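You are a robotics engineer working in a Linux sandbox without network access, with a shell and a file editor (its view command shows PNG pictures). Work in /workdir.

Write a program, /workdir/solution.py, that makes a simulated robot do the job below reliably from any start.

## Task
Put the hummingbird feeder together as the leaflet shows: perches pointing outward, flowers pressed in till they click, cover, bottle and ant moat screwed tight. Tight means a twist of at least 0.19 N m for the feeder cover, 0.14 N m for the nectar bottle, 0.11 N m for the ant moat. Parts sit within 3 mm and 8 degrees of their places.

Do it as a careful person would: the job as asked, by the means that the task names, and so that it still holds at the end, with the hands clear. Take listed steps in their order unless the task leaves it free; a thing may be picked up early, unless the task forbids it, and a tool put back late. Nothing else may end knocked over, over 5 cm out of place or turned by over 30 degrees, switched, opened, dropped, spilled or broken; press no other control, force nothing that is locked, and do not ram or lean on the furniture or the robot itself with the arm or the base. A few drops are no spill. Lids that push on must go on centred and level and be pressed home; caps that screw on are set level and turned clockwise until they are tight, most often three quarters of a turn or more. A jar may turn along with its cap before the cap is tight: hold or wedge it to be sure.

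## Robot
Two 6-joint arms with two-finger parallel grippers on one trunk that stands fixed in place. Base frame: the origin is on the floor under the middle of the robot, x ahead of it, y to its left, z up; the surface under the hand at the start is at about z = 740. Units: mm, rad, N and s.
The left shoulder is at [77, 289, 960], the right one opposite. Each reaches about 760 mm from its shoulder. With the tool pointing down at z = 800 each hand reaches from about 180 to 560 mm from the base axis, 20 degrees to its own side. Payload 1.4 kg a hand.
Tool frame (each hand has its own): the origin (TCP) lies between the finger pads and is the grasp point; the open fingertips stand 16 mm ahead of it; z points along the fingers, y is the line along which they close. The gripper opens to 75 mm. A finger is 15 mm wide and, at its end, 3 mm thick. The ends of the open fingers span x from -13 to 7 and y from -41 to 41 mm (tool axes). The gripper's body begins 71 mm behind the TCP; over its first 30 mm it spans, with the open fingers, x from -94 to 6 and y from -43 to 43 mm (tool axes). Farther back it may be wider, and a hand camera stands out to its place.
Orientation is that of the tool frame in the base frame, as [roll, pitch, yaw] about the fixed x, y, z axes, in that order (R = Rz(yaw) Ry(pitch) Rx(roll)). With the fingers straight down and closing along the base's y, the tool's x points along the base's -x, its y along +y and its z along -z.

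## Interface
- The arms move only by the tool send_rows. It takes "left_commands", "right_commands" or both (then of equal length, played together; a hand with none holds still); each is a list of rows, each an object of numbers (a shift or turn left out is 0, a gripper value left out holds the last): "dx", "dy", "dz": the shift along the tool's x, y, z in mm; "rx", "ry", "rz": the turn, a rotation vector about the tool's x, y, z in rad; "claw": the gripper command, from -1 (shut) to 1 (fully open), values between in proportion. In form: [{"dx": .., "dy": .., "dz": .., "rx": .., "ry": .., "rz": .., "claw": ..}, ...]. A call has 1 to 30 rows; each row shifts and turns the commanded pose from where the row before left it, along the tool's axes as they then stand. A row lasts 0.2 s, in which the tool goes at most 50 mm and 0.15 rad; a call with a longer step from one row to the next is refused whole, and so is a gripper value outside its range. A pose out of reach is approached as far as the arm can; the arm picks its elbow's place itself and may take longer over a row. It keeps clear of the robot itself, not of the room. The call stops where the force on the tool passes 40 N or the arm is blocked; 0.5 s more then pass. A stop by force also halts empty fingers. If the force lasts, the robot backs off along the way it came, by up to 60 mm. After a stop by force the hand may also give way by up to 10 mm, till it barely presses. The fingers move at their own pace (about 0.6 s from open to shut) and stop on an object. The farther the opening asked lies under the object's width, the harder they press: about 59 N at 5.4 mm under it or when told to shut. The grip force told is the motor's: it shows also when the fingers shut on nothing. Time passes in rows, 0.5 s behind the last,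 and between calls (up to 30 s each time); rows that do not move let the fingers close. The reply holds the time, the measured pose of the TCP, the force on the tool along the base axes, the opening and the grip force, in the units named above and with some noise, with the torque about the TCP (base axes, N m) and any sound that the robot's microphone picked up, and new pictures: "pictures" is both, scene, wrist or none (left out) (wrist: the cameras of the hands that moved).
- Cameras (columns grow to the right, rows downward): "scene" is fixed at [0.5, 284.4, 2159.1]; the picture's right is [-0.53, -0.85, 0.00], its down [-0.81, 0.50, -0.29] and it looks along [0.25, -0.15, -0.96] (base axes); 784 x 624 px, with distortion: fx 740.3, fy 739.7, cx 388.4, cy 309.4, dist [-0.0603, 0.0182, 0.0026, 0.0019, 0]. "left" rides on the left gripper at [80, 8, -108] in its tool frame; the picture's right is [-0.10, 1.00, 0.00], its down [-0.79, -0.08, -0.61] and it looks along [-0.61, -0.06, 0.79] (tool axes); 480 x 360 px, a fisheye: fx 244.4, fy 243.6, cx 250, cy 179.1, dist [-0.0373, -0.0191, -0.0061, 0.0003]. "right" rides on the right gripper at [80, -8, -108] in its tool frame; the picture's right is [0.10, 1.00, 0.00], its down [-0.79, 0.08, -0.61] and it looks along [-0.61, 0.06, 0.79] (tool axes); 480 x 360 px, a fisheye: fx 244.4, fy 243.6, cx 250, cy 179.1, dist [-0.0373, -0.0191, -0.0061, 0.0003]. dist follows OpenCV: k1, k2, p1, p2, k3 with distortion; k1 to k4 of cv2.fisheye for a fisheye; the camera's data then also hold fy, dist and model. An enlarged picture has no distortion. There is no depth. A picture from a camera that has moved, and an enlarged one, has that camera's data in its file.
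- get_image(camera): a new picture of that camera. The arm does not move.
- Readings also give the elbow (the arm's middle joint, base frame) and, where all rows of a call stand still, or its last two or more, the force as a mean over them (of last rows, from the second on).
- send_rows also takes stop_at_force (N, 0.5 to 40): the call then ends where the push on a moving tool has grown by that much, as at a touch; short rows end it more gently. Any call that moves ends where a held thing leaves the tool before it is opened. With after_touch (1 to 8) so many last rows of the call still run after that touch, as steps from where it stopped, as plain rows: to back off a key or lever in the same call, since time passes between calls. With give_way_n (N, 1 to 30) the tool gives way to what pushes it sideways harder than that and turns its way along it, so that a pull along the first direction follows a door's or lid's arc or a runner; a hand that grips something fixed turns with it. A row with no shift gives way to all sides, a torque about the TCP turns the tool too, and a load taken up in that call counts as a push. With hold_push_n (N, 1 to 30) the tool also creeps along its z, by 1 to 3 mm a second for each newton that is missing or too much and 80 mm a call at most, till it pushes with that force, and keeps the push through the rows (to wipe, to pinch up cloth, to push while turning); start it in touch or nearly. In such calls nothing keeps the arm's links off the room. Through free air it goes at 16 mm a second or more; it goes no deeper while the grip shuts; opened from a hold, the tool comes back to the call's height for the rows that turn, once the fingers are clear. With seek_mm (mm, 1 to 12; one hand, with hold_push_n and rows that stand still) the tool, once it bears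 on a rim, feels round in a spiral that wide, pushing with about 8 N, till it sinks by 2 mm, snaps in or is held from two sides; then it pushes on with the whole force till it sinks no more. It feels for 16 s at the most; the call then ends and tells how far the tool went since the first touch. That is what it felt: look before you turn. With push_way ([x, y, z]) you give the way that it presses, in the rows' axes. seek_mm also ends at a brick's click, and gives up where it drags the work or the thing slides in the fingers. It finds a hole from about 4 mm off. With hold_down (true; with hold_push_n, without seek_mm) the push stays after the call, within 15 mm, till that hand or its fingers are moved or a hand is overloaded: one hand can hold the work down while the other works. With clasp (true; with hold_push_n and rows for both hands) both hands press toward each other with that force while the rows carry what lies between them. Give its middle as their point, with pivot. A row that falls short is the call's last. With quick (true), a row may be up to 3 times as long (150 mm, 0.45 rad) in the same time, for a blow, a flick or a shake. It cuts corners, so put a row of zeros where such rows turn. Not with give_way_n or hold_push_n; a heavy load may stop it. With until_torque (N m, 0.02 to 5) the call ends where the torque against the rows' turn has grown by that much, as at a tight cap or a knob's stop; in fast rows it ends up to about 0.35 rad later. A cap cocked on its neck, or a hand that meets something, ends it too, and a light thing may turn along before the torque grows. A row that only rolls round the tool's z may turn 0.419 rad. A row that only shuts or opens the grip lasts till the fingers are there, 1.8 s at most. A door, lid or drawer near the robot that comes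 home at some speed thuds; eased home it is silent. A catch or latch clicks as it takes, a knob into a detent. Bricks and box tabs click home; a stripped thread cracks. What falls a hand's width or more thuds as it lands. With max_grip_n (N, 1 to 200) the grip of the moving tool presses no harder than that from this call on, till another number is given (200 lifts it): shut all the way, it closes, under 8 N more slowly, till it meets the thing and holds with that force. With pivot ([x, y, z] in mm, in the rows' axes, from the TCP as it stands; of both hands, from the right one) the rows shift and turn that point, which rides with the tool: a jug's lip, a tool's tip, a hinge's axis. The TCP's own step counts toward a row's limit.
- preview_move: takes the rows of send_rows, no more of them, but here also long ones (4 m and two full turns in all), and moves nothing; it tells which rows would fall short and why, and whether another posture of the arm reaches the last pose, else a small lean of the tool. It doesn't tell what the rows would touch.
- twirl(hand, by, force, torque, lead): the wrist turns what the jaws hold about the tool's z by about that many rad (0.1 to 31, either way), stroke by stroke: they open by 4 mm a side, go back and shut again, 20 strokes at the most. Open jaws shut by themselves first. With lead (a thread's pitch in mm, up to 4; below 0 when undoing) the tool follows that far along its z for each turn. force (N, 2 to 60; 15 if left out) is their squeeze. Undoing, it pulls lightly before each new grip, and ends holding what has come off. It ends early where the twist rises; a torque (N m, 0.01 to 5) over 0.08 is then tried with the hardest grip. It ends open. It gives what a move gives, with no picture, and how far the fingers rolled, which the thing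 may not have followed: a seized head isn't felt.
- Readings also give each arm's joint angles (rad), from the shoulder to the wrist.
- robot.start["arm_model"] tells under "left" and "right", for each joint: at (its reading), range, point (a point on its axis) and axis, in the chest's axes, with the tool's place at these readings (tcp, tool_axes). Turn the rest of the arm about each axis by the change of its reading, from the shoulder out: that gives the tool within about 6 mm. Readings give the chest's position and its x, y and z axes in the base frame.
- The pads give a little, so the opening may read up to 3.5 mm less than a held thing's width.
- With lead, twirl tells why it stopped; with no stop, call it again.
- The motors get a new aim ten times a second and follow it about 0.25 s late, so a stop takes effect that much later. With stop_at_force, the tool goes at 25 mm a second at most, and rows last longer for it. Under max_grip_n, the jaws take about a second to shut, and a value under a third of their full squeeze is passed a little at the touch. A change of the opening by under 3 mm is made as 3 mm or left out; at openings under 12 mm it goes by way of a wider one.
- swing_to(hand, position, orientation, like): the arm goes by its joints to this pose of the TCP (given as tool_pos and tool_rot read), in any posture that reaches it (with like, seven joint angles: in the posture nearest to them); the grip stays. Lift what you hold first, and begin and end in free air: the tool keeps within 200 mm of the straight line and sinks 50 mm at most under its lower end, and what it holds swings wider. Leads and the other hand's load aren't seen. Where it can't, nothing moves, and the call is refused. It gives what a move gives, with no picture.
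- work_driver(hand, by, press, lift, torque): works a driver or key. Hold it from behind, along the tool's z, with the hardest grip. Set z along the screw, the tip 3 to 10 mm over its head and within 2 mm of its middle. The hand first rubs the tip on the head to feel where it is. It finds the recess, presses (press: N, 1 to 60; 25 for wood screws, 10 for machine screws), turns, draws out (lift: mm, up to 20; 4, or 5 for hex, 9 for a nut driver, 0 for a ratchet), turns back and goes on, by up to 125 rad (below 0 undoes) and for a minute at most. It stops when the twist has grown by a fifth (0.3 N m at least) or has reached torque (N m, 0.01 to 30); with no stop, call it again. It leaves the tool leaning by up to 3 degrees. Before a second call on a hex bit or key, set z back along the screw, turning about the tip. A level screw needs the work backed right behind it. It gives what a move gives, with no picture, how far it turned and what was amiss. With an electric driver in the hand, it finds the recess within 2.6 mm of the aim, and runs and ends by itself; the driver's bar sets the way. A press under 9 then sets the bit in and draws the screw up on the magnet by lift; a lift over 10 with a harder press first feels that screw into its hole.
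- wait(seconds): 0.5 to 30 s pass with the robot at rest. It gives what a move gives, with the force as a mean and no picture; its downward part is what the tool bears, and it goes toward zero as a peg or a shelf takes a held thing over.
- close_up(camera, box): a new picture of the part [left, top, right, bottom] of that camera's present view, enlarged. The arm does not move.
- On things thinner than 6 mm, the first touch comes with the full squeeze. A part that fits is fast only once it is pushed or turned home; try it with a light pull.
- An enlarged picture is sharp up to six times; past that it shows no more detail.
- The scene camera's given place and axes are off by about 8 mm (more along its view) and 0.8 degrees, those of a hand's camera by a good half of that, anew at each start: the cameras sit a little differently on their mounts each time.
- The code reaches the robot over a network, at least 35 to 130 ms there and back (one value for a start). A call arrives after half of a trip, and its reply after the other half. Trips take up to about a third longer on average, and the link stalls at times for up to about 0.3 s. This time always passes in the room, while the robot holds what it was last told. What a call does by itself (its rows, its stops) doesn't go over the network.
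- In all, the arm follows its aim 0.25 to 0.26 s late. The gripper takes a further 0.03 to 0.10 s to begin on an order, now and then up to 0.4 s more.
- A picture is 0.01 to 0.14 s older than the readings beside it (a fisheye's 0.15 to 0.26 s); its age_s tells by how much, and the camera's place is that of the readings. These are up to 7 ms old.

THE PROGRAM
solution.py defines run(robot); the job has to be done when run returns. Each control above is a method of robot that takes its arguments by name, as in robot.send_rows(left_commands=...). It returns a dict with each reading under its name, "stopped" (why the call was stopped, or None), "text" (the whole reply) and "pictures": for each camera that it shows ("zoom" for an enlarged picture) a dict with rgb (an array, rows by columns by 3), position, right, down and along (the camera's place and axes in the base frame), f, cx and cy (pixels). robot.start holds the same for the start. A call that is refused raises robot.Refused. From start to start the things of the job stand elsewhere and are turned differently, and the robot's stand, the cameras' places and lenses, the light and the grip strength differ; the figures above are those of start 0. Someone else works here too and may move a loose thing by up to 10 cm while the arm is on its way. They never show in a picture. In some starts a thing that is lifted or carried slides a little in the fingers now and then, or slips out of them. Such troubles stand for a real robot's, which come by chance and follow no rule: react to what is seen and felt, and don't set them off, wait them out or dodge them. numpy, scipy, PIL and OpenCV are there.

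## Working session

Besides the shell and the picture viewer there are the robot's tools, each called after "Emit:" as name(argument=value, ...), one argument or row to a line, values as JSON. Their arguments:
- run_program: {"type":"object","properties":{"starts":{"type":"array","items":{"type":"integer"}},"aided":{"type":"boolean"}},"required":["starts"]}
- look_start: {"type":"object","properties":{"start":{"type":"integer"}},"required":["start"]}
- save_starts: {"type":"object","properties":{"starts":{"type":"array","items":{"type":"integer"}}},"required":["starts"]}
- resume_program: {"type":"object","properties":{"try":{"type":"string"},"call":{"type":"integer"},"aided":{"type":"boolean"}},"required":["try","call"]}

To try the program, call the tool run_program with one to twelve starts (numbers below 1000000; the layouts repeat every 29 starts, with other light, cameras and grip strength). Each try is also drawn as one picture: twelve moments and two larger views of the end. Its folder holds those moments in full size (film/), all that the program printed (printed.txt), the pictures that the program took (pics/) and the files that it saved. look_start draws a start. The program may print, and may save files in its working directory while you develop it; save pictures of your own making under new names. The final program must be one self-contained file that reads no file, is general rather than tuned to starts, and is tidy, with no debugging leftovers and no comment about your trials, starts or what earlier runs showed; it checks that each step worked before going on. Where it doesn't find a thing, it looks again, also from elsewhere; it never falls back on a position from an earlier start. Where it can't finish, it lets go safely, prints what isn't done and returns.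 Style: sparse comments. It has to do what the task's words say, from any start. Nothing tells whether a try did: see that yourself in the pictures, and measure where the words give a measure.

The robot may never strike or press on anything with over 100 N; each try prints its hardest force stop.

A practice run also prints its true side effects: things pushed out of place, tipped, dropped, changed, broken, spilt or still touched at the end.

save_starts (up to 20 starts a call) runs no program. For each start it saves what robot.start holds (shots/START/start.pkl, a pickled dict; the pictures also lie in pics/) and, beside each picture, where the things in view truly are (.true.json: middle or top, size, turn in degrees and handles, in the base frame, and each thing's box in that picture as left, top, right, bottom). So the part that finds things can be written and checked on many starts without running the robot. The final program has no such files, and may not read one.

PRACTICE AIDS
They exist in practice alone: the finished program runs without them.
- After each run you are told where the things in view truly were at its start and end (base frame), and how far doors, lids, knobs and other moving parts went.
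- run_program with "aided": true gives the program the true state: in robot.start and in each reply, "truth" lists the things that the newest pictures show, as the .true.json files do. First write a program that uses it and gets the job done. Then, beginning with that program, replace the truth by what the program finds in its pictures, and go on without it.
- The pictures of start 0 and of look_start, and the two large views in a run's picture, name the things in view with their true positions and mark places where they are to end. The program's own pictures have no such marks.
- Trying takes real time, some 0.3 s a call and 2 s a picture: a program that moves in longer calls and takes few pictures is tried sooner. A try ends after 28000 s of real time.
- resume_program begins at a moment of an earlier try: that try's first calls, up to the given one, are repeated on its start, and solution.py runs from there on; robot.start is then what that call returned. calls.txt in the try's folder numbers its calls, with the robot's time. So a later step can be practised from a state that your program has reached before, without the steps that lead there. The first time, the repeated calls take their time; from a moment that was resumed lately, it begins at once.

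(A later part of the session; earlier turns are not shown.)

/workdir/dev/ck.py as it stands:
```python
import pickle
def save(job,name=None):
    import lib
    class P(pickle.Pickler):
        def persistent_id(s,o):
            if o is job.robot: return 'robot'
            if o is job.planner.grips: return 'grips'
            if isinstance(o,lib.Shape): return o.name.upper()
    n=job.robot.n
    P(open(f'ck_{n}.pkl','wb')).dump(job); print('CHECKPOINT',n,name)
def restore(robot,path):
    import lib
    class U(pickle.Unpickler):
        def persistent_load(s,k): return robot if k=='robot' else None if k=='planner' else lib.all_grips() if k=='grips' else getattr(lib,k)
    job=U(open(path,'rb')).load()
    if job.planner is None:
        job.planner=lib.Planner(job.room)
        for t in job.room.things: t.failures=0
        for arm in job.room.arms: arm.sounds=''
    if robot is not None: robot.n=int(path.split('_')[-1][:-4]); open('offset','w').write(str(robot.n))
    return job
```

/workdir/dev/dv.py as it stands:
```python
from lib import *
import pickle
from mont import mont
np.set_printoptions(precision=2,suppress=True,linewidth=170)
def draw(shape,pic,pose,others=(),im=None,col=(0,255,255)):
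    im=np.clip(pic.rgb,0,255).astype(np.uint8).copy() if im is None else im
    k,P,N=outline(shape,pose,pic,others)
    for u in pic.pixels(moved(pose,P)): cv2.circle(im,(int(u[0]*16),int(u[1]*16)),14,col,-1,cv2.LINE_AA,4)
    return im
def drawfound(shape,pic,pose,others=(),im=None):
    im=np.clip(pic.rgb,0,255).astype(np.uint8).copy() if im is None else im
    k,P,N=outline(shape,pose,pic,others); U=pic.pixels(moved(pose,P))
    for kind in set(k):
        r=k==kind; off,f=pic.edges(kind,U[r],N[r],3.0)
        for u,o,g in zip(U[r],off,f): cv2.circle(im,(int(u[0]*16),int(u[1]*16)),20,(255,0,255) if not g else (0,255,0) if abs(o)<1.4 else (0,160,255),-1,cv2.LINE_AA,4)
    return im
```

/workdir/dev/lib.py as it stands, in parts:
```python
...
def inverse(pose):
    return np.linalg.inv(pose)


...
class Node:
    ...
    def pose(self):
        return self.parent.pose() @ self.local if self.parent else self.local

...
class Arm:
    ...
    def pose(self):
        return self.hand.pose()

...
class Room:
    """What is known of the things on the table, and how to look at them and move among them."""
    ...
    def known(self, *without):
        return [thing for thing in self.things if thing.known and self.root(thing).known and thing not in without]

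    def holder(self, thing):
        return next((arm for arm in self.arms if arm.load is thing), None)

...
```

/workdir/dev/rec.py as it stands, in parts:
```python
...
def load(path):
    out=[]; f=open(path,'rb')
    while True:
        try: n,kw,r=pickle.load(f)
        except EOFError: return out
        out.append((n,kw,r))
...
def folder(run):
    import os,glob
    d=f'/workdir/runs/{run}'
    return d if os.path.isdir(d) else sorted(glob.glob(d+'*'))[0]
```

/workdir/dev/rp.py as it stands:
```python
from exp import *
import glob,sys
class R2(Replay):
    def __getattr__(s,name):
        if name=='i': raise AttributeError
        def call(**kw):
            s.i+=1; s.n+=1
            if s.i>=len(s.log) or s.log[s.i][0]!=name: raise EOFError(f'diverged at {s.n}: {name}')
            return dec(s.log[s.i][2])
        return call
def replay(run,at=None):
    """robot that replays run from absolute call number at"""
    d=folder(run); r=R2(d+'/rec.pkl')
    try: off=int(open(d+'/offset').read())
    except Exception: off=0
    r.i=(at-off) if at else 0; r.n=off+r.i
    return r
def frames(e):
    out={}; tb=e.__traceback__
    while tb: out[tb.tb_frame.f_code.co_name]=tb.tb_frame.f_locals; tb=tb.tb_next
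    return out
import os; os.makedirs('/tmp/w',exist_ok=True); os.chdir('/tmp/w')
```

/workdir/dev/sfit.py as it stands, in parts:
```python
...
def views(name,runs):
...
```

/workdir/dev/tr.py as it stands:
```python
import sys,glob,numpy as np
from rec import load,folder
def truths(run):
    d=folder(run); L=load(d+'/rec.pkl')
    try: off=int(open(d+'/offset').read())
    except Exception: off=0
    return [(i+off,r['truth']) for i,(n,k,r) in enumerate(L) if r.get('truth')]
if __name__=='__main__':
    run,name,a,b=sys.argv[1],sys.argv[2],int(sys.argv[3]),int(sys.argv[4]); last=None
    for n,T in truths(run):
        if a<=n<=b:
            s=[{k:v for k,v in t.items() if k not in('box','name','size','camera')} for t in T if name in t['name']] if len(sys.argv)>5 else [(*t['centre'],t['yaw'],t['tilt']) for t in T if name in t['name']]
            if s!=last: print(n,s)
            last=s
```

View /workdir/pics/m.png

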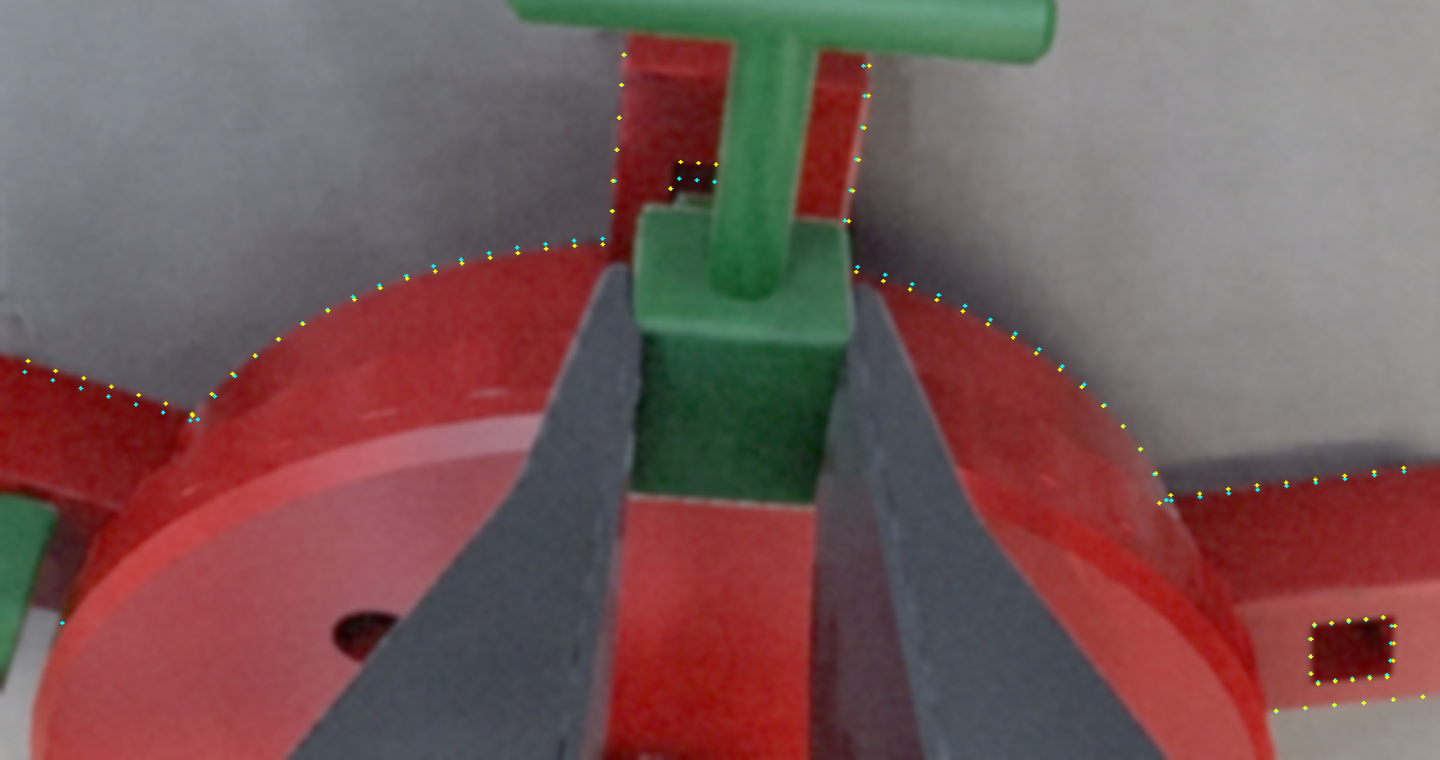

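```bash
cd /workdir/dev; cat sfit.py; cat g4b.py | head -50
```

```text
from dv import *
import lib, sys
from rec import *
def mk(name,p):
    if name=='basin': return Shape(name,'red',[lathe([(p['R'],0),(p['R'],p['H'])],48)]+fivefold(box((55,p['L']),(-p['w'],p['w']),(0,p['h']))),fivefold(box((p['Rh']-p['a'],p['Rh']+p['a']),(-p['b'],p['b']),[p['h']])),spacing=0)
    if name=='cover': return Shape(name,'red',[lathe([(p['R'],0),(p['R'],p['h1']),(p['R2'],p['h'])],48),lathe([(p['rs'],p['h']),(p['rs'],p['H'])])],fivefold(lathe([(p['rh'],p['h'])],16,(p['Rh'],0)))+[lathe([(p['ri'],p['H'])],24)],spacing=0)
    if name=='perch': return Shape(name,'green',[box((p['x0'],p['x1']),(-p['w'],p['w']),(0,p['H'])),box((-p['a'],p['a']),(-p['b'],p['b']),(-p['s'],0)),rod((p['x1'],0,p['za']),(p['L'],0,p['za']),p['r']),rod((p['L'],-p['W'],p['za']),(p['L'],p['W'],p['za']),p['r2'])],spacing=0)
    if name=='flower': return Shape(name,'yellow',[lathe([(p['rk'],0),(p['rk'],p['H']-p['c']),(p['rk']-p['c'],p['H'])],20),lathe([(p['rs']-.6,-p['s']),(p['rs'],.6-p['s']),(p['rs'],0)],16)]+fivefold(lathe([(p['rp'],0),(p['rp'],p['t'])],20,(p['Rp'],0))),[lathe([(p['rd'],p['H'])],12)],spacing=0)
    if name=='moat':
        ring=[(p['Rr']*np.cos(a),0,p['zr']+p['Rr']*np.sin(a)) for a in np.arange(13)*np.pi/6]
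        return Shape(name,'red',[lathe([(p['r0'],0),(p['r0'],p['h0'])]),lathe([(p['R0'],p['h0']),(p['R'],p['h1']),(p['R'],p['H'])]),rod((0,0,p['H']),(0,0,p['zr']-p['Rr']),p['rp'])]+[rod(a,b,p['rr'],6) for a,b in zip(ring,ring[1:])],spacing=0)
    if name=='bottle': return Shape(name,'red',[lathe([(p['rs'],p['zc']),(p['rs'],p['H'])],12),lathe([(p['rc'],p['zc']-4),(p['rc']-.5,p['zc'])],20)],rings=[(p['Rg'],p['g0']),(p['Rg'],p['g1']),(p['Rg'],p['g2'])],pale=[lathe([(p['rn'],0),(p['rn'],p['zn'])]),lathe([(p['rn'],p['zn']),(p['r1'],31),(p['r2'],39),(p['R'],p['z3']),(p['R'],p['z4']),(p['r5'],156),(p['r6'],160),(10,p['z7'])])],spacing=0)
    if name=='board': return Shape(name,'wood',[box((-p['a'],p['a']),(-p['b'],p['b']),(0,p['H']))],spacing=0)
    if name=='block': return Shape(name,'wood',[box((-p['a'],p['a']),(-p['b'],p['b']),(0,p['H']))],[lathe([(p['r'],p['H'])],24)],spacing=0)
P=dict(basin=dict(R=59.6,H=27.3,L=88,w=9.73,h=15.4,Rh=75.2,a=4.1,b=5.08),cover=dict(R=64.7,h1=10.2,R2=62.8,h=12.15,rs=17,H=29.6,rh=4.07,Rh=43.95,ri=13.45),
 perch=dict(x0=-6.7,x1=12,w=7.85,H=13.8,a=3.56,b=4.67,s=11.94,za=8.03,L=37.04,r=2.72,r2=2.72,W=18),flower=dict(rk=6.7,H=12.4,c=1,rs=3.6,s=8.6,rp=6.23,t=2.5,Rp=7.6,rd=1.5),
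 moat=dict(r0=14.06,h0=11.2,R0=20.1,R=22.2,h1=13.9,H=35.3,zr=56.3,Rr=7.9,rr=1.8,rp=2.2),bottle=dict(rs=2.6,zc=165,H=174,rc=11,Rg=28,g0=70,g1=98,g2=126,rn=12.7,zn=24,r1=21.5,r2=26,R=28,z3=50,z4=148,r5=25.5,r6=21,z7=163),
 board=dict(a=135,b=65,H=20),block=dict(a=50,b=45,H=30,r=13.5))
FIX=dict(basin='L',cover='R',perch='L',flower='Rp',moat='R',bottle='R',board='a',block='a')
SH={s.name:s for s in (BASIN,COVER,PERCH,FLOWER,MOAT,BOTTLE,BOARD,BLOCK)}
def views(name,runs):
    out=[]
    for run in runs:
        L=load(f'../runs/{run}/rec.pkl'); st=dec(L[0][2])
        for d in pickle.load(open(f'../runs/{run}/data.pkl','rb')):
            if d['name']!=name: continue
            pic=Picture(dec(L[d['call']][2])['pictures']['zoom'],None,white_balance(st['pictures'][d['side']]['rgb']))
            oth=[(SH.get(n) or gripper(75),p) for n,p in d['others']]
            m=Match(SH[name],pic,inverse(d['C'])@d['T'],variance(10,10,10,10,10,10),oth,14)
            if m.score>0.7 and m.merit>20: out.append([pic,m.pose,oth,0.0,run,d])
    return out
def parts(s): return [p.corners for p in s.pieces]+s.holes+[lathe([(r+.3,h)],90) for r,h in s.rings]
def fit(name,V,iters=(6,5,4,4,3,3,3)):
    p=dict(P[name]); keys=[k for k in p if k!=FIX[name]]; p0=dict(p); rim0=lib.rim
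    for reach in iters:
        s=mk(name,p); A=parts(s); D=[np.stack([(b-a)/.01 for b in [parts(mk(name,{**p,k:p[k]+.01}))[i] for k in keys]],-1) for i,a in enumerate(A)] if False else None
        alt=[parts(mk(name,{**p,k:p[k]+.01})) for k in keys]; D=[np.stack([(b[i]-a)/.01 for b in alt],-1) for i,a in enumerate(A)]
        n=len(keys); H=np.eye(n)*.5; g=np.array([p[k]-p0[k] for k in keys])*.5; back=[]; sc=[]
        for v in V:
            pic,T,oth,sw=v[:4]; PP=[];DD=[]
            def rim(c,pose,pic,sp):
                pts,N=rim0(c,pose,pic,sp); i=[j for j,a in enumerate(A) if a is c][0]
                px=pic.pixels(moved(pose,c)); f=cv2.convexHull(px.astype(np.float32),returnPoints=False)[:,0]; l=np.roll(f,-1); e=c[l]-c[f]
                t=np.clip(((pts[:,None]-c[f])*e).sum(-1)/((e*e).sum(-1)+1e-12),0,1); k=norm(c[f]+t[...,None]*e-pts[:,None]).argmin(1); t=t[np.arange(len(k)),k][:,None,None]
                PP.append(pts); DD.append(D[i][f[k]]*(1-t)+D[i][l[k]]*t); return pts,N
            lib.rim=rim; kinds,pts,N=outline(s,T,pic,oth); lib.rim=rim0
            for i in range(len(A)-len(s.rings),len(A)): PP.append(A[i]); DD.append(D[i])
            dP=np.vstack(DD)[cKDTree(np.vstack(PP)).query(pts)[1]]
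            seen=moved(T,pts); u=pic.pixels(seen); off=np.zeros(len(u)); ok=np.zeros(len(u),bool)
            for k in set(kinds): r=kinds==k; off[r],ok[r]=pic.edges(k,u[r],N[r],reach)
            sws=np.select([kinds=='hole',kinds=='ring'],[-1.,0],1.); r=-off+sw*sws
            a=(np.c_[N,-(N*seen[:,:2]).sum(1)/seen[:,2]]*pic.focal[0]/seen[:,2:])@T[:3,:3]; Jp=np.c_[a,np.radians(np.cross(pts,a)),sws]; Js=np.einsum('ni,nik->nk',a,dP)
            w=ok/(1+(r/(reach/4))**2); Hp=Jp.T@(Jp*w[:,None])+np.diag([1e-3]*6+[20]); gp=Jp.T@(w*r)+np.r_[[0]*6,20*sw]; Hx=Jp.T@(Js*w[:,None]); Hi=np.linalg.inv(Hp)
            H+=Js.T@(Js*w[:,None])-Hx.T@Hi@Hx; g+=Js.T@(w*r)-Hx.T@Hi@gp; back.append((Hi,Hx,gp)); sc.append((ok&(abs(r)<1)).mean())
        x=-np.linalg.solve(H,g)
        for k,a in zip(keys,x): p[k]+=a
        for v,(Hi,Hx,gp) in zip(V,back): d=-Hi@(gp+Hx@x); v[1]=v[1]@twist(d[:6]); v[3]+=d[6]
    print(name,len(V),'inl %.2f'%np.mean(sc),'swell %.2f+-%.2f'%(np.mean([v[3] for v in V]),np.std([v[3] for v in V])),{k:round(float(a),2) for k,a in p.items()})
    return p,mk(name,p)
if __name__=='__main__':
    runs=[r for r in sys.argv[1].split(',')]; out=[]
    for name in sys.argv[2:]:
        V=views(name,runs); p,s=fit(name,V); feet=[]
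        for pic,T,oth,sw,run,d in V:
            W=d['C']@T; c=moved(W,s.corners); z=c[:,2].min(); feet.append(((z-TABLE),(d['C'][2,3]-TABLE)/(d['C'][2,3]-z)))
            m=Match(s,pic,T,variance(10,10,10,10,10,10),oth,3); out.append(dict(d,run=run,pose=m.pose,info=m.info,par=p,foot=s.corners))
        f=np.array(feet); print('   foot',np.percentile(f[:,0],[25,50,75]),'scale %.4f'%np.median(f[:,1]))
        if name in ('bottle','moat'): mont([draw(s,v[0],v[1],v[2]) for v in V[:6]],3,440,f'/workdir/pics/{name}.png')
    pickle.dump(out,open('obs.pkl','wb'))
import fit0; from fit0 import *; from mont import mont
from scipy.optimize import least_squares
NOM={'left':frame(rot([-0.4955,-0.5472,1.6019]),(79.8,8,-108.1)),'right':frame(rot([-0.5334,-0.4834,1.4164]),(79.8,-8,-108.8))}
def finger(p,w):
    st=[(16,6,p['b0'],p['t0'],p['g0']),(15,7,p['b0']-1,p['t0']+.2,p['g0']),(p['z1'],p['f1'],p['b1'],p['t1'],p['g1']),(-28,p['f2'],p['b2'],p['t2'],p['g2']),(-48,p['f3'],p['b3'],p['t3'],p['g3'])]
    out=[]
    for s in (1,-1):
        for seg in (st[:3],st[2:4],st[3:5]):
            out.append(np.array([(x,s*(w/2+y),z) for z,f,b,t,g in seg for x,y in ((f,g),(b,g),(f,t),(f-3,t))]))
    return out,[]
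P=dict(b0=-5,t0=2.7,g0=0,z1=-8,f1=8,b1=-27,t1=6,g1=0,f2=9,b2=-46,t2=13.5,g2=0,f3=9.7,b3=-80,t3=21,g3=0)
G=[]
for s in (8,10,18,2):
    L=[l for l in pickle.load(open(f'../runs/008_start{s}/log.pkl','rb')) if l['tag']=='finger']
    for h in SIDE: G.append((h,[(l['pic'],l['w']) for l in L if l['cam']==h]))
def meas(pic,u,N,rng):
    v=cv2.GaussianBlur(pic['rgb'].astype(np.float32).mean(2),(0,0),.8); s=np.arange(-rng-2,rng+2.1,.5); Q=u[:,None]+s[None,:,None]*N[:,None]
    pr=map_coordinates(v,[Q[...,1],Q[...,0]],order=1,mode='nearest'); d=(pr[:,6:-2]-pr[:,2:-6]); sc=s[4:-4]; w=d*(pr[:,8:]>1.4*pr[:,:-8])*(pr[:,:-8]<95)*np.exp(-.5*(sc/rng)**2)
    k=np.clip(w.argmax(1),1,len(sc)-2); i=np.arange(len(k)); a,b,c=d[i,k-1],d[i,k],d[i,k+1]; x=sc[k]+.5*np.clip(.5*(a-c)/np.minimum(a-2*b+c,-1e-6),-1,1)
    return u+x[:,None]*N,(w[i,k]>15)&(u.min(1)>4)&(u.max(1)<475)
keys=['b0','f3','t0','g0','z1','f1','b1','t1','g1','f2','b2','t2','g2','b3','t3']; x=np.zeros(6*len(G)+len(keys))
def Tof(x,i): return inv(frame(np.eye(3),x[6*i:6*i+3])@NOM[G[i][0]]@frame(rot(x[6*i+3:6*i+6]/57.3)))
def par(x): return {**P,**{k:P[k]+v for k,v in zip(keys,x[6*len(G):])}}
for rng in (45,30,20,12,8,5,4,3,3):
    data=[]
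    for i,(h,vs) in enumerate(G):
        for pic,w in vs:
            m=finger(par(x),w); T=Tof(x,i); S=samples(m,T,pic,6); X=pts(m,S); S=S[X[:,2]>-40]; X=pts(m,S); u,ok=meas(pic,project(pic,apply(T,X)),S[:,3:5],rng); data.append((i,pic,w,S[ok],u[ok]))
    def res(x):
        p=par(x); r=[((project(pic,apply(Tof(x,i),pts(finger(p,w),S)))-u)*S[:,3:5]).sum(1) for i,pic,w,S,u in data]
        return np.concatenate(r+[x[:6*len(G)].reshape(-1,6)[:,3:].mean(0)*1000,x[:6*len(G)]/np.tile([4,4,4,.3,.3,.3],len(G))*(3 if rng<10 else 30),x[6*len(G):]*(1 if rng<10 else 100)])
    x=least_squares(res,x,loss='cauchy',f_scale=rng/4,max_nfev=6).x
print(np.median(abs(res(x))),{k:round(float(v),2) for k,v in par(x).items()}); print(x[:48].reshape(-1,6)); print(x[:48].reshape(-1,6).mean(0))
ims=[]
for i,j in ((0,0),(0,2),(1,1),(6,2)):
    pic,w=G[i][1][j]; MAKE['f']=lambda p:finger(p,w); ims.append(draw('f',par(x),pic,Tof(x,i))[60:420])
mont(ims,2,(480,360))
```

```bash
cd /workdir/dev; mkdir -p /tmp/v043 && cp lib.py /tmp/v043/ && cp -r src /tmp/v043/src; cat > dump.py <<'EOF'
from rp import *
import lib,io
run=sys.argv[1]; r=replay(run); out=[]
lib.Room.look=exp._look if False else lib.Room.look
import exp; lib.Room.look=exp._look; ck.save=lambda *a:None
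A=lib.Room.accept
def accept(self,camera,thing,match):
    A(self,camera,thing,match)
    if camera.arm:
        view=inverse(camera.pose())
        oth=[(t.shape.name,view@t.pose()) for t in self.known(thing)]+[(arm.opening,view@arm.pose()) for arm in self.arms]
        out.append(dict(call=r.n,name=thing.shape.name,side=camera.name,pose=match.pose,est=view@thing.pose(),C=camera.pose(),others=oth,score=match.score,merit=match.merit,
            held=bool(self.holder(thing)),load=camera.arm.load and camera.arm.load.shape.name,fitted=thing.fitted,surprise=self.last[0]))
lib.Room.accept=accept
try:
    with contextlib.redirect_stdout(io.StringIO()): lib.run(r)
except EOFError as e: print(e)
pickle.dump(out,open(folder(run)+'/views.pkl','wb')); print(run,r.n,len(out))
EOF
(for s in 2 3 5; do OMP_NUM_THREADS=1 python dump.py 043_start$s; done > /tmp/d1.txt 2>&1 &) ; (for s in 4 1 6; do OMP_NUM_THREADS=1 python dump.py 043_start$s; done > /tmp/d2.txt 2>&1 &) ; sleep 2; ./seg 043_start6 474 800 130 | grep -v -e look -e gripped | cut -c1-130 | head -60
```

```text
 check flower True [ 0.11 -0.01 0.66 0.31 -0.21 59.51]
CHECKPOINT 474 None
 plan 474 bottle [('right', 'main', 39, 50, ([303., -59., 877.]))]
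 aimed 480 [ 0.36 -0.41 0.57 0.35 0.06 0.44]
 plan 483 bottle [('right', 'main', 40, 50, ([303., -59., 883.]))]
 over 487 [-4.07 -0.26 13.17 -0.24 1.14 0.45]
 over 489 [ 2.72 4.43 0.51 1.23 -0.56 -0.46]
 over 491 [ 1.48 0.54 1.6 0.09 -0.4 0.01]
 over 493 [ 0.43 -0.11 0.95 0.4 -0.01 -0.14]
 over 495 [ 0.56 -0.26 1.04 -0.04 0.01 -0.04]
 over 497 [-1.14 0.25 -0.32 0.03 0.14 0.04]
 over 499 [ 0.02 0.31 -0.5 -0.02 0.04 -0.16]
 down 500 24.2 26.6 [0.6, 0.4, 1.6] 
 down 501 19.1 24.9 [-0.6, -0.5, 1.4] 
 refind 518 [ 0.85 170.82 -1.73]
 stroke 518 217.5 False Mz 0.12 height 12.3 [302.31 -56.22] heard: snap
 slip -0.0
 refind 530 [ 0.84 168.79 -0.86]
 stroke 530 217.5 False Mz 0.21 height 12.3 [302.38 -56.17] heard: snap
 slip 0.0
 refind 542 [ 0.85 159.54 -0.76]
 stroke 542 22.5 True Mz -0.03 height 12.3 [302.38 -56.2 ] heard: snap
 slip 0.0
 refind 553 [ 0.86 167.59 -0.26]
 stroke 553 30.0 False Mz 0.24 height 12.3 [302.33 -56.25] heard: snap
 slip 0.0
 refind 564 [ 0.84 167.02 -0.85]
 stroke 564 217.5 False Mz 0.19 height 12.3 [302.37 -56.19] heard: snap
 slip -0.0
 refind 576 [ 0.84 164.79 -0.8 ]
 stroke 576 217.5 False Mz 0.16 height 12.3 [302.4 -56.17] heard: snap
 slip 0.0
 refind 589 [ 0.84 167.93 -0.93]
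 stroke 589 217.5 False Mz 0.16 height 12.3 [302.4 -56.17] heard: snap
 slip 0.0
 refind 601 [ 0.84 166.79 -0.47]
 stroke 601 217.5 False Mz 0.2 height 12.3 [302.4 -56.17] heard: snap
 slip 0.0
 refind 613 [ 0.87 184.03 0.12]
 stroke 613 75.0 True Mz -0.04 height 12.3 [302.37 -56.2 ] heard: snap
 slip 0.0
 refind 624 [ 0.86 168.1 -0.67]
 stroke 624 30.0 False Mz 0.25 height 12.3 [302.34 -56.28] heard: snap
 slip 0.0
 refind 635 [ 0.84 163.29 -1.06]
 stroke 635 217.5 False Mz 0.21 height 12.3 [302.34 -56.25] heard: snap
 slip 0.0
 refind 648 [ 0.84 165.92 -0.79]
 stroke 648 217.5 False Mz 0.14 height 12.3 [302.34 -56.27] heard: snap
 slip 0.0
 refind 660 [ 0.85 169.06 -0.41]
 stroke 660 217.5 False Mz 0.16 height 12.3 [302.38 -56.27] heard: snap
 slip 0.0
 refind 672 [ 0.86 162.44 -0.52]
 stroke 672 37.5 True Mz -0.07 height 12.3 [302.36 -56.3 ] heard: snap
 slip 0.0
 refind 683 [ 0.87 169.78 -1.03]
 stroke 683 30.0 False Mz 0.16 height 12.3 [302.34 -56.35] heard: snap
 slip 0.0
 refind 694 [ 0.84 167.11 -0.69]
```

```bash
cd /workdir/dev; OMP_NUM_THREADS=1 python - <<'EOF'
from rec import *
L=load(folder('043_start6')+'/rec.pkl')
for n in list(range(498,545)):
    k,kw,r=L[n]; T={t['name']:t for t in r.get('truth') or []}; b=T.get('nectar bottle'); c=T.get('feeder cover')
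    ex=' | '.join(l for l in r['text'].split('\n') if not l.startswith(('time_s','left_','right_','chest','left joints','right joints')))
    if k=='send_rows':
        s='left' if 'left_commands' in kw else 'right'
        print(n,len(kw[s+'_commands']),{a:b for a,b in kw.items() if a in('hold_push_n','until_torque','max_grip_n')},r[s+'_tool_pos'],r[s+'_wrist_force'],r[s+'_moment'][2],r[s+'_gripper_width'],ex[:90])
    elif b: print('      ',n,b['centre'],b['yaw'],b['tilt'],b['foot_top_z'],c and (c['centre'],c['yaw']))
print([ (n,l) for n,(k,kw,r) in enumerate(L) for l in r['text'].split('\n') if l.startswith('heard')])
EOF
```

```text
498 8 {} [298.6, -53.4, 900.9] [-1.1, -0.8, 2.7] 0.0 54.9 
       499 [301.0, -55.0, 899.0] -82.0 179 [811.0, 986.0] ([301.0, -54.0, 776.0], -70.0)
500 8 {} [298.7, -53.4, 892.3] [0.6, 0.4, 1.6] 0.0 54.9 
501 6 {} [299.1, -52.8, 887.1] [-0.6, -0.5, 1.4] 0.0 54.9 
502 6 {'hold_push_n': 8} [298.8, -52.6, 867.4] [-0.4, -0.8, 2.3] -0.01 54.9 
503 6 {'hold_push_n': 1} [299.0, -52.5, 864.8] [-0.5, -1.7, 5.0] -0.02 54.9 
504 1 {'max_grip_n': 200} [298.9, -52.3, 865.3] [0.9, -0.2, -0.5] 0.0 75.0 
505 7 {} [307.9, -90.0, 888.9] [0.7, 1.2, -2.2] -0.04 75.0 
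506 27 {} [275.8, -474.0, 985.8] [0.6, 0.3, -2.9] 0.07 75.0 
507 29 {} [298.7, -51.3, 921.9] [1.7, -1.7, 0.8] -0.04 75.0 
       508 [301.0, -54.0, 862.0] -84.0 179 [775.0, 950.0] ([301.0, -54.0, 776.0], -70.0)
509 8 {} [308.9, -48.2, 901.8] [-1.0, 0.0, 2.3] 0.07 75.0 
       510 [301.0, -54.0, 862.0] -84.0 179 [775.0, 950.0] ([301.0, -54.0, 776.0], -70.0)
       511 [301.0, -54.0, 862.0] -84.0 179 [775.0, 950.0] ([301.0, -54.0, 776.0], -70.0)
512 8 {} [306.6, -50.1, 884.9] [-0.8, -0.8, 1.3] 0.03 75.0 
513 1 {'max_grip_n': 30} [306.0, -50.5, 884.9] [2.6, -4.1, 5.1] -0.02 54.6 
514 4 {'hold_push_n': 15} [304.5, -50.9, 883.1] [2.3, -0.7, 16.0] 0.04 54.6 
515 29 {'hold_push_n': 15, 'until_torque': 0.21428571428571427} [312.7, -46.5, 887.6] [-0.8, -1.4, 15.7] 0.12 54.2 
516 4 {'hold_push_n': 1} [313.1, -47.6, 889.2] [-3.4, 6.2, 1.5] 0.02 54.2 
517 1 {'max_grip_n': 200} [312.0, -48.1, 889.0] [-3.4, 5.9, 1.4] 0.07 75.0 
       518 [302.0, -55.0, 863.0] 59.0 179 [775.0, 950.0] ([301.0, -54.0, 776.0], -71.0)
519 30 {} [301.9, -48.3, 898.3] [4.4, -5.0, 1.0] -0.02 75.0 
520 3 {} [303.2, -48.8, 898.3] [2.8, -2.5, -0.8] -0.06 75.0 
       521 [301.0, -54.0, 862.0] 58.0 179 [775.0, 950.0] ([301.0, -54.0, 776.0], -71.0)
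       522 [301.0, -54.0, 862.0] 58.0 179 [775.0, 950.0] ([301.0, -54.0, 776.0], -71.0)
523 8 {} [308.1, -49.8, 901.0] [0.0, -0.3, 2.4] 0.07 75.0 
524 8 {} [307.3, -49.1, 896.2] [-4.1, 3.6, 0.4] 0.05 75.0 
525 1 {'max_grip_n': 30} [307.7, -50.1, 897.1] [-0.2, 0.1, 2.3] 0.03 55.2 
526 4 {'hold_push_n': 15} [305.5, -50.6, 894.7] [-0.2, 2.0, 16.9] 0.06 55.2 
527 29 {'hold_push_n': 15, 'until_torque': 0.21428571428571427} [312.6, -45.8, 899.5] [-1.3, -3.4, 15.6] 0.21 55.2 
528 4 {'hold_push_n': 1} [313.3, -46.6, 900.9] [-2.8, 6.5, -1.1] 0.0 55.2 
529 1 {'max_grip_n': 200} [311.6, -47.6, 900.5] [-1.6, 0.3, 0.5] 0.08 75.0 
       530 [302.0, -54.0, 862.0] -159.0 178 [775.0, 950.0] ([301.0, -54.0, 776.0], -71.0)
531 30 {} [303.2, -48.5, 899.0] [4.0, -4.8, 0.1] -0.06 75.0 
532 3 {} [304.3, -49.3, 898.7] [4.4, -5.4, 0.6] -0.04 75.0 
       533 [302.0, -54.0, 862.0] -159.0 178 [775.0, 950.0] ([301.0, -54.0, 776.0], -71.0)
       534 [302.0, -54.0, 862.0] -159.0 178 [775.0, 950.0] ([301.0, -54.0, 776.0], -71.0)
535 8 {} [309.1, -49.8, 901.8] [0.1, 0.0, 2.2] 0.04 75.0 
536 8 {} [306.9, -48.5, 896.8] [0.1, -1.1, 2.1] 0.07 75.0 
537 1 {'max_grip_n': 30} [307.0, -49.9, 896.4] [-1.3, 1.2, -0.2] 0.05 54.6 
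538 4 {'hold_push_n': 15} [305.3, -50.5, 892.3] [1.4, 1.2, 16.7] -0.01 54.6 
539 29 {'hold_push_n': 15, 'until_torque': 0.21428571428571427} [303.3, -50.9, 894.8] [4.3, -3.2, 6.1] -0.03 54.6 stopped in row 4 (left hand): the torque grew by the amount asked; the commanded pose is n
540 4 {'hold_push_n': 1} [303.3, -51.1, 895.3] [1.0, 0.1, 0.1] -0.07 54.6 
541 1 {'max_grip_n': 200} [302.7, -51.4, 895.2] [1.5, -2.5, 1.0] -0.03 74.7 
       542 [301.0, -54.0, 862.0] 179.0 179 [775.0, 950.0] ([301.0, -54.0, 776.0], -71.0)
543 7 {} [305.1, -49.2, 901.0] [5.4, -5.6, 1.0] -0.06 74.7 
       544 [301.0, -54.0, 862.0] 179.0 179 [775.0, 950.0] ([301.0, -54.0, 776.0], -71.0)
[(354, 'heard: snap'), (385, 'heard: snap'), (416, 'heard: snap'), (444, 'heard: snap'), (469, 'heard: snap')]
```

```bash
cd /workdir/dev; ./seg 043_start6 0 490 130 | grep bottle | cut -c1-130 | head -20; grep -n "discover.*bottle" ../runs/043_start6/log.txt; OMP_NUM_THREADS=1 python - <<'EOF'
from rec import *
L=load(folder('043_start6')+'/rec.pkl')
print([(n,kw['box']) for n,(k,kw,r) in enumerate(L[:49]) if k=='close_up' and kw['camera']=='scene'])
EOF
```

```text
 discover scene bottle [ 363. -414. 772.] [ 0.72 33.15 -11.34] True
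 plan 474 bottle [('right', 'main', 39, 50, ([303., -59., 877.]))]
 look 477 right bottle True [ 4.03 0. 0.77 39.15] [ 370. -429.5 767.5] 89.4
 look 479 right bottle True [ 2.51 0. 0.83 42.67] [ 370. -429.7 767.3] 89.5
 gripped 481 bottle 54.9 55.4 0.0 [-3.9, -0.3, 2.7]
 look 483 right bottle True [14.49 0. 0.79 33.26] [ 369.7 -435.5 789.6] 89.6
 plan 483 bottle [('right', 'main', 40, 50, ([303., -59., 883.]))]
 look 486 right bottle True [ 0.57 0. 0.72 24.52] [302.4 -58.6 893.8] 1.0
21:   discover scene bottle [ 363. -414.  772.] [  0.72  33.15 -11.34] True
[(5, [428, 338, 565, 474]), (6, [345, 272, 483, 409]), (7, [441, 350, 553, 462]), (8, [197, 84, 394, 281]), (9, [328, 272, 440, 384]), (10, [487, 257, 599, 369]), (11, [440, 191, 552, 303]), (12, [209, 192, 321, 304]), (13, [209, 192, 321, 304]), (14, [305, 237, 417, 349]), (15, [138, 107, 250, 219]), (16, [667, 512, 779, 624]), (17, [403, 176, 515, 288]), (18, [276, 100, 388, 212]), (19, [276, 100, 388, 212]), (20, [276, 100, 388, 212]), (21, [179, 61, 291, 173]), (22, [408, 147, 520, 259]), (23, [525, 192, 701, 369]), (24, [439, 292, 626, 478]), (25, [538, 383, 663, 508])]
```

```bash
cd /workdir/dev; OMP_NUM_THREADS=1 python calls.py 043_start6 p 400 25 477 483 486; cat /tmp/d1.txt /tmp/d2.txt
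```

```text
(no output)
```

View /workdir/pics/m.png

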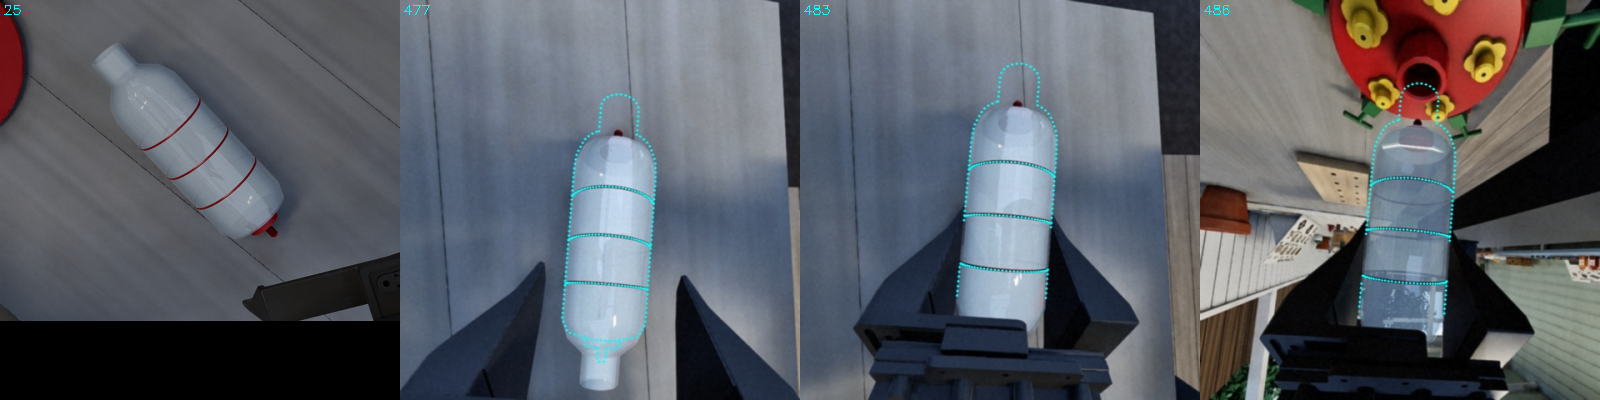

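```bash
cd /workdir/dev; ./seg 043_start4 667 710 130 | cut -c1-130 | head -24; OMP_NUM_THREADS=1 python calls.py 043_start4 p 400 679 680 686 690
```

```text
 look 667 right flower True [ 1.79 0. 0.92 74.4 ] [ 403.5 -171. 775.3] 0.7
 check flower True [ 0.06 0.09 0.71 0.52 0.14 -100.09]
CHECKPOINT 667 None
 plan 667 bottle [('right', 'main', 52, 40, ([ 399., -128., 880.]))]
 look 669 right bottle True [17.24 0. 0.89 36.32] [ 630.2 -253.6 767.3] 89.3
 look 671 right bottle True [ 5.18 0. 0.97 51.22] [ 630.3 -253.6 767.1] 89.4
 aimed 674 [ 2.15 1.54 0.61 0.14 0.2 -0.26]
 gripped 675 bottle 54.9 55.4 0.0 [-0.8, -0.2, 4.0]
 look 677 right bottle True [ 0.12 0. 0.97 61.03] [ 630.3 -254.8 786.4] 89.9
 plan 677 bottle [('right', 'main', 54, 40, ([ 397., -125., 878.]))]
 look 680 right bottle True [ 2.14 0. 0.86 19.08] [ 396.6 -129.1 896.1] 1.3
 look 681 right basin None [ 0. -inf 11.28] [ 395.1 -129.8 753.9] 0.2
 over 681 [-1.78 -3.1 15.46 -0.31 0.92 -0.28]
 look 683 right basin None [0. -inf 9.59] [ 395.1 -129.8 753.9] 0.2
 over 683 [ 0.59 -0.5 0.5 -0.67 -0.27 0.81]
 look 685 right basin None [ 0. -inf 12.61] [ 395.1 -129.8 753.9] 0.2
 over 685 [-0.07 0.21 0.48 -0.25 -0.13 0.39]
 look 687 right basin None [0. -inf 9.41] [ 395.1 -129.8 753.9] 0.2
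 over 687 [ 0.82 -0.16 0.01 -0.21 -0.23 0.05]
SETBACK 687 the feeder does not show
 discover scene basin [ 400. -127. 758.] [ 0.68 107.8 9.64] True
 plan 693 bottle [('right', 'main', 11, 41, ([ 400., -132., 878.]))]
 look 695 right bottle True [ 8.12 0. 0.86 21.03] [ 399. -129.3 898. ] 1.0
 look 696 right basin None [ 0. -inf 8.3] [ 394.4 -129.1 753.7] 0.0
```

View /workdir/pics/m.png

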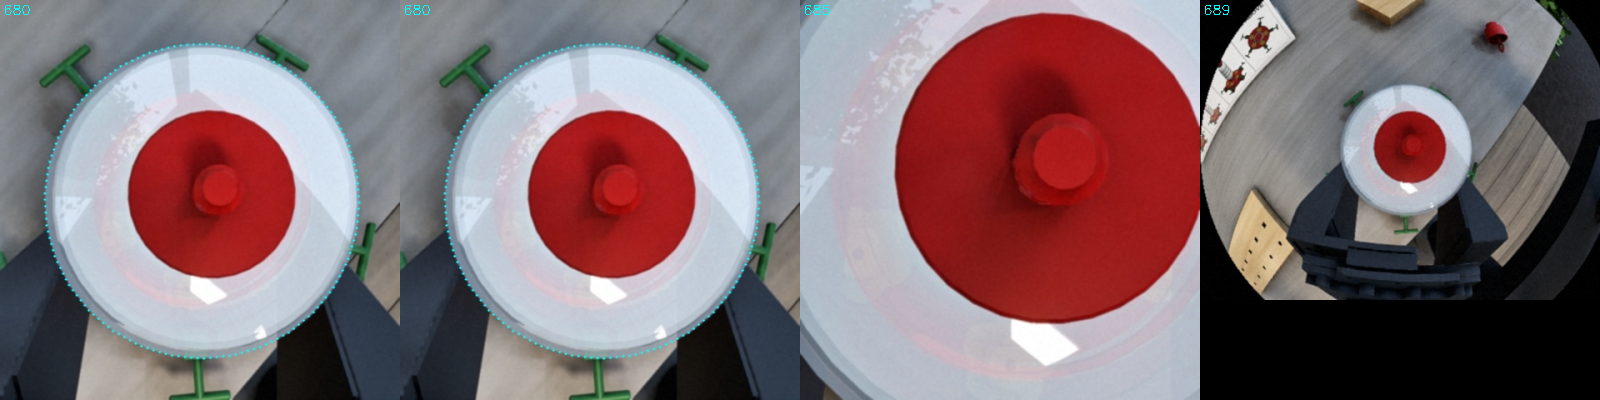

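```bash
cd /workdir/dev; for s in 1 2 5; do echo == $s; ./lg 043_start$s 170 | grep -E "plan [0-9]+ (bottle|moat)" | tail -n +3 | sed -e 's/main//g; s/[(),]//g; s/\x27//g' | cut -c1-120; done; ./seg 043_start1 985 1145 110 | grep -v "basin True" | grep -v over | head -50; cat /tmp/d1.txt /tmp/d2.txt
```

```text
== 1
 plan 964 bottle [right  22 20 [ 408. -324. 767.] right  40 50 [378. -74. 877.]]
 plan 972 bottle [right  39 50 [378. -74. 877.]]
 plan 981 bottle [right  39 50 [378. -72. 877.]]
 plan 1109 bottle [right  59 61 [375. -69. 876.]]
 plan 1215 moat [right  33 70 [399. -89. 965.]]
 plan 1226 moat [right  29 70 [ 406. -100. 964.]]
== 2
 plan 504 bottle [right  40 50 [287. -94. 880.]]
 plan 512 bottle [right  40 49 [287. -96. 879.]]
 plan 530 bottle [right  10 49 [286. -96. 879.]]
 plan 545 bottle [right  10 49 [286. -96. 879.]]
 plan 559 bottle [right  10 49 [286. -96. 879.]]
 plan 576 bottle [right  10 41 [466. 70. 770.] left  40 50 [285. -92. 879.]]
 plan 586 bottle [left  40 50 [285. -92. 879.]]
 plan 598 bottle [left  40 50 [286. -91. 878.]]
 plan 688 moat [right  31 60 [ 302. -110. 965.]]
 plan 697 moat [right  31 60 [ 302. -109. 964.]]
== 5
 plan 2086 moat [right  9 80 [336. 94. 962.]]
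 plan 2095 moat [left  30 20 [305. 307. 772.]]
 plan 2104 moat [left  32 20 [305. 287. 775.]]
 plan 2113 moat [left  28 30 [340. 102. 967.]]
 plan 2123 moat [left  26 29 [340. 102. 967.]]
 look 985 right bottle True [ 0.36 0. 0.7 20.65] [377.9 -69.9 894.2] 0.1
 down 995 28.7 26.6 [-0.8, -1.0, 8.7] 
 look 997 right bottle True [ 4.73 2. 0.64 12.55] [378.2 -67.2 876.8] 1.2
 misjudged 998 [-0.8 1.63 0.37] [-0.45 0.67 -0.59]
 look 1000 right bottle True [ 6.67 0. 0.69 19.33] [379.4 -69.3 884. ] 2.9
 down 1012 28.2 26.6 [-0.9, -1.7, 8.8] 
 look 1014 right bottle True [ 7.54 2. 0.65 14.2 ] [377.1 -67.5 876.2] 1.7
 misjudged 1015 [-1.45 0.36 0.06] [-0.45 0.7 -0.56]
 look 1017 right bottle True [ 5.78 0. 0.69 19.51] [378. -70.2 883.7] 3.4
 down 1031 28.7 26.6 [-0.8, -3.3, 8.8] 
 look 1033 right bottle True [ 4.43 0. 0.64 12.56] [378.6 -68.3 876.8] 1.1
 misjudged 1034 [0.08 3.54 0.04] [-0.45 0.73 -0.51]
 look 1036 right bottle True [ 3.63 0. 0.65 13.73] [379.2 -69.8 885.2] 1.2
 down 1048 28.9 26.6 [-2.5, -2.7, 9.0] 
 look 1050 right bottle True [ 4.12 0. 0.65 13.55] [379.6 -68.5 876.4] 1.3
 misjudged 1051 [ 0.31 3.65 -0.17] [-0.46 0.73 -0.5 ]
 look 1053 right bottle True [ 6.23 0. 0.65 13.2 ] [379.1 -70.8 885.1] 0.4
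 down 1061 28.4 26.6 [-1.9, -1.5, 8.0] 
 look 1063 right bottle True [ 7.82 0. 0.66 15.17] [377.5 -66.7 876. ] 1.1
 misjudged 1064 [-1.48 3.78 -0.47] [-0.47 0.72 -0.51]
 look 1066 right bottle True [11.84 0. 0.69 18.99] [378.3 -68.4 883.8] 0.6
 down 1078 29.2 26.6 [-0.7, -2.9, 7.0] 
 look 1080 right bottle True [ 6.67 0. 0.65 13.46] [376.9 -68.9 876.2] 0.7
 misjudged 1081 [-0.82 1.7 -0.3 ] [-0.48 0.72 -0.51]
 look 1083 right bottle True [10.86 0. 0.65 12.94] [376.3 -69.6 885. ] 0.4
 down 1091 29.1 26.6 [0.2, -2.5, 8.5] 
 look 1093 right bottle True [5.74 0. 0.61 8.53] [380.2 -65.8 876.1] 1.3
 misjudged 1094 [ 0.04 3.85 -0.09] [-0.49 0.72 -0.5 ]
 look 1096 right bottle True [ 8.78 0. 0.63 11.33] [379.8 -67.5 884.8] 0.6
 down 1104 28.4 26.6 [-1.4, -2.5, 9.3] 
 look 1106 right bottle True [3.69 2. 0.62 9.04] [377.3 -63.3 876. ] 1.1
 misjudged 1107 [-2.34 1.06 -0.05] [-0.49 0.71 -0.5 ]
SETBACK 1108 the bottle did not go in
 plan 1109 bottle [('right', 'main', 59, 61, ([375., -69., 876.]))]
 look 1111 right bottle True [ 8.36 0. 0.64 12.52] [375.2 -67.5 892.1] 2.1
 down 1119 26.3 26.6 [0.5, -0.6, 2.8] 
 down 1120 20.8 24.9 [-1.4, -2.1, 4.9] 
 look 1130 right bottle True [ 2.17 0. 0.76 36.18] [381.3 -61.1 868.2] 0.4
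 gripped 1132 bottle 55.0 55.4 0 [-6.1, -4.5, 0.1]
 refind 1137 [ 0.83 155.25 0.22]
 stroke 1137 217.5 False Mz 0.09 height 17.0 [382.83 -61.78] 
 slip -5.4
 look 1141 right bottle True [ 5.55 0. 0.72 31.1 ] [383. -62.3 865.8] 0.4
 gripped 1144 bottle 55.0 55.4 0 [0.0, -0.9, 1.0]
```

```bash
cd /workdir/dev; OMP_NUM_THREADS=1 python calls.py 043_start1 p 400 985 994 997 1130; OMP_NUM_THREADS=1 python tr.py 043_start1 bottle 985 1060 | head -20;  OMP_NUM_THREADS=1 python tr.py 043_start1 cover 985 1060
```

```text
985 [(383.0, -70.0, 897.0, 174.0, 1), (599.0, -362.0, 755.0, -83.0, 0)]
986 [(383.0, -70.0, 896.0, 174.0, 1), (599.0, -362.0, 755.0, -83.0, 0)]
987 [(381.0, -68.0, 884.0, 175.0, 1), (599.0, -362.0, 755.0, -83.0, 0)]
989 [(382.0, -69.0, 884.0, 174.0, 0), (599.0, -362.0, 755.0, -83.0, 0)]
991 [(382.0, -70.0, 883.0, 174.0, 1), (599.0, -362.0, 755.0, -83.0, 0)]
993 [(383.0, -70.0, 884.0, 174.0, 1), (599.0, -362.0, 755.0, -83.0, 0)]
995 [(383.0, -67.0, 879.0, 175.0, 3), (599.0, -362.0, 755.0, -83.0, 0)]
999 [(384.0, -69.0, 886.0, 174.0, 4), (599.0, -362.0, 755.0, -83.0, 0)]
1001 [(385.0, -69.0, 886.0, 174.0, 4), (599.0, -362.0, 755.0, -83.0, 0)]
1002 [(382.0, -74.0, 886.0, 172.0, 2), (599.0, -362.0, 755.0, -83.0, 0)]
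1004 [(382.0, -71.0, 885.0, 173.0, 1), (599.0, -362.0, 755.0, -83.0, 0)]
1006 [(384.0, -70.0, 884.0, 173.0, 1), (599.0, -362.0, 755.0, -83.0, 0)]
1008 [(383.0, -72.0, 883.0, 173.0, 1), (599.0, -362.0, 755.0, -83.0, 0)]
1010 [(383.0, -71.0, 884.0, 173.0, 1), (599.0, -362.0, 755.0, -83.0, 0)]
1012 [(382.0, -67.0, 879.0, 173.0, 3), (599.0, -362.0, 755.0, -83.0, 0)]
1016 [(382.0, -70.0, 885.0, 173.0, 4), (599.0, -362.0, 755.0, -83.0, 0)]
1019 [(383.0, -73.0, 884.0, 172.0, 2), (599.0, -362.0, 755.0, -83.0, 0)]
1021 [(383.0, -72.0, 885.0, 172.0, 1), (599.0, -362.0, 755.0, -83.0, 0)]
1023 [(382.0, -70.0, 884.0, 172.0, 1), (599.0, -362.0, 755.0, -83.0, 0)]
1024 [(382.0, -70.0, 883.0, 172.0, 1), (599.0, -362.0, 755.0, -83.0, 0)]
985 [(380.0, -68.0, 776.0, -75.0, 0)]
1048 [(381.0, -66.0, 776.0, -74.0, 0)]
```

View /workdir/pics/m.png

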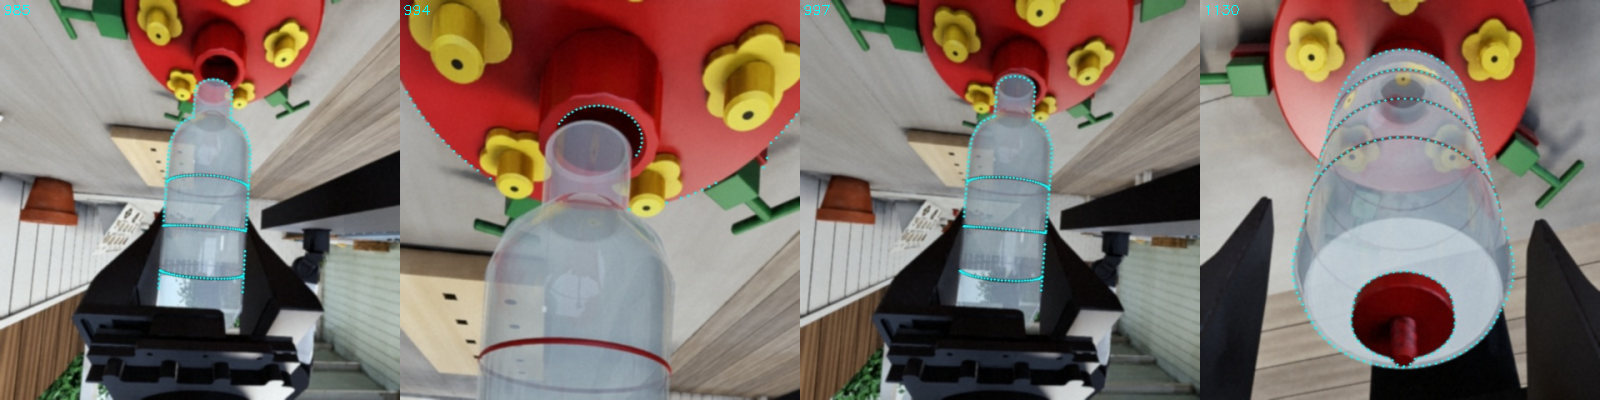

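```bash
cd /workdir/dev; cat > cur.py <<'EOF'
from exp import *
import lib
def main(robot):
    L=load(folder('043_start5')+'/rec.pkl'); way=L[229][1]['push_way']; del L
    def tell(tag):
        T=robot.get_image(camera='right')['truth']
        print(tag,[(t['name'][-5:],t['centre'],t['yaw'],t['tilt']) for t in T if t['name'] in('feeder cover','perch') and abs(t['centre'][0]-330)<40 and t['centre'][1]<-100])
    tell('before')
    r=robot.send_rows(right_commands=[{}]*3,hold_push_n=8,seek_mm=4,push_way=way)
    print(r['text']); tell('after')
EOF
cat /tmp/d1.txt /tmp/d2.txt; ls ../runs/043_start5 | grep -v -e ov_ -e ck_
```

```text
calls.txt
film
film.png
log.txt
pics
printed.txt
rec.pkl
solution.py
```

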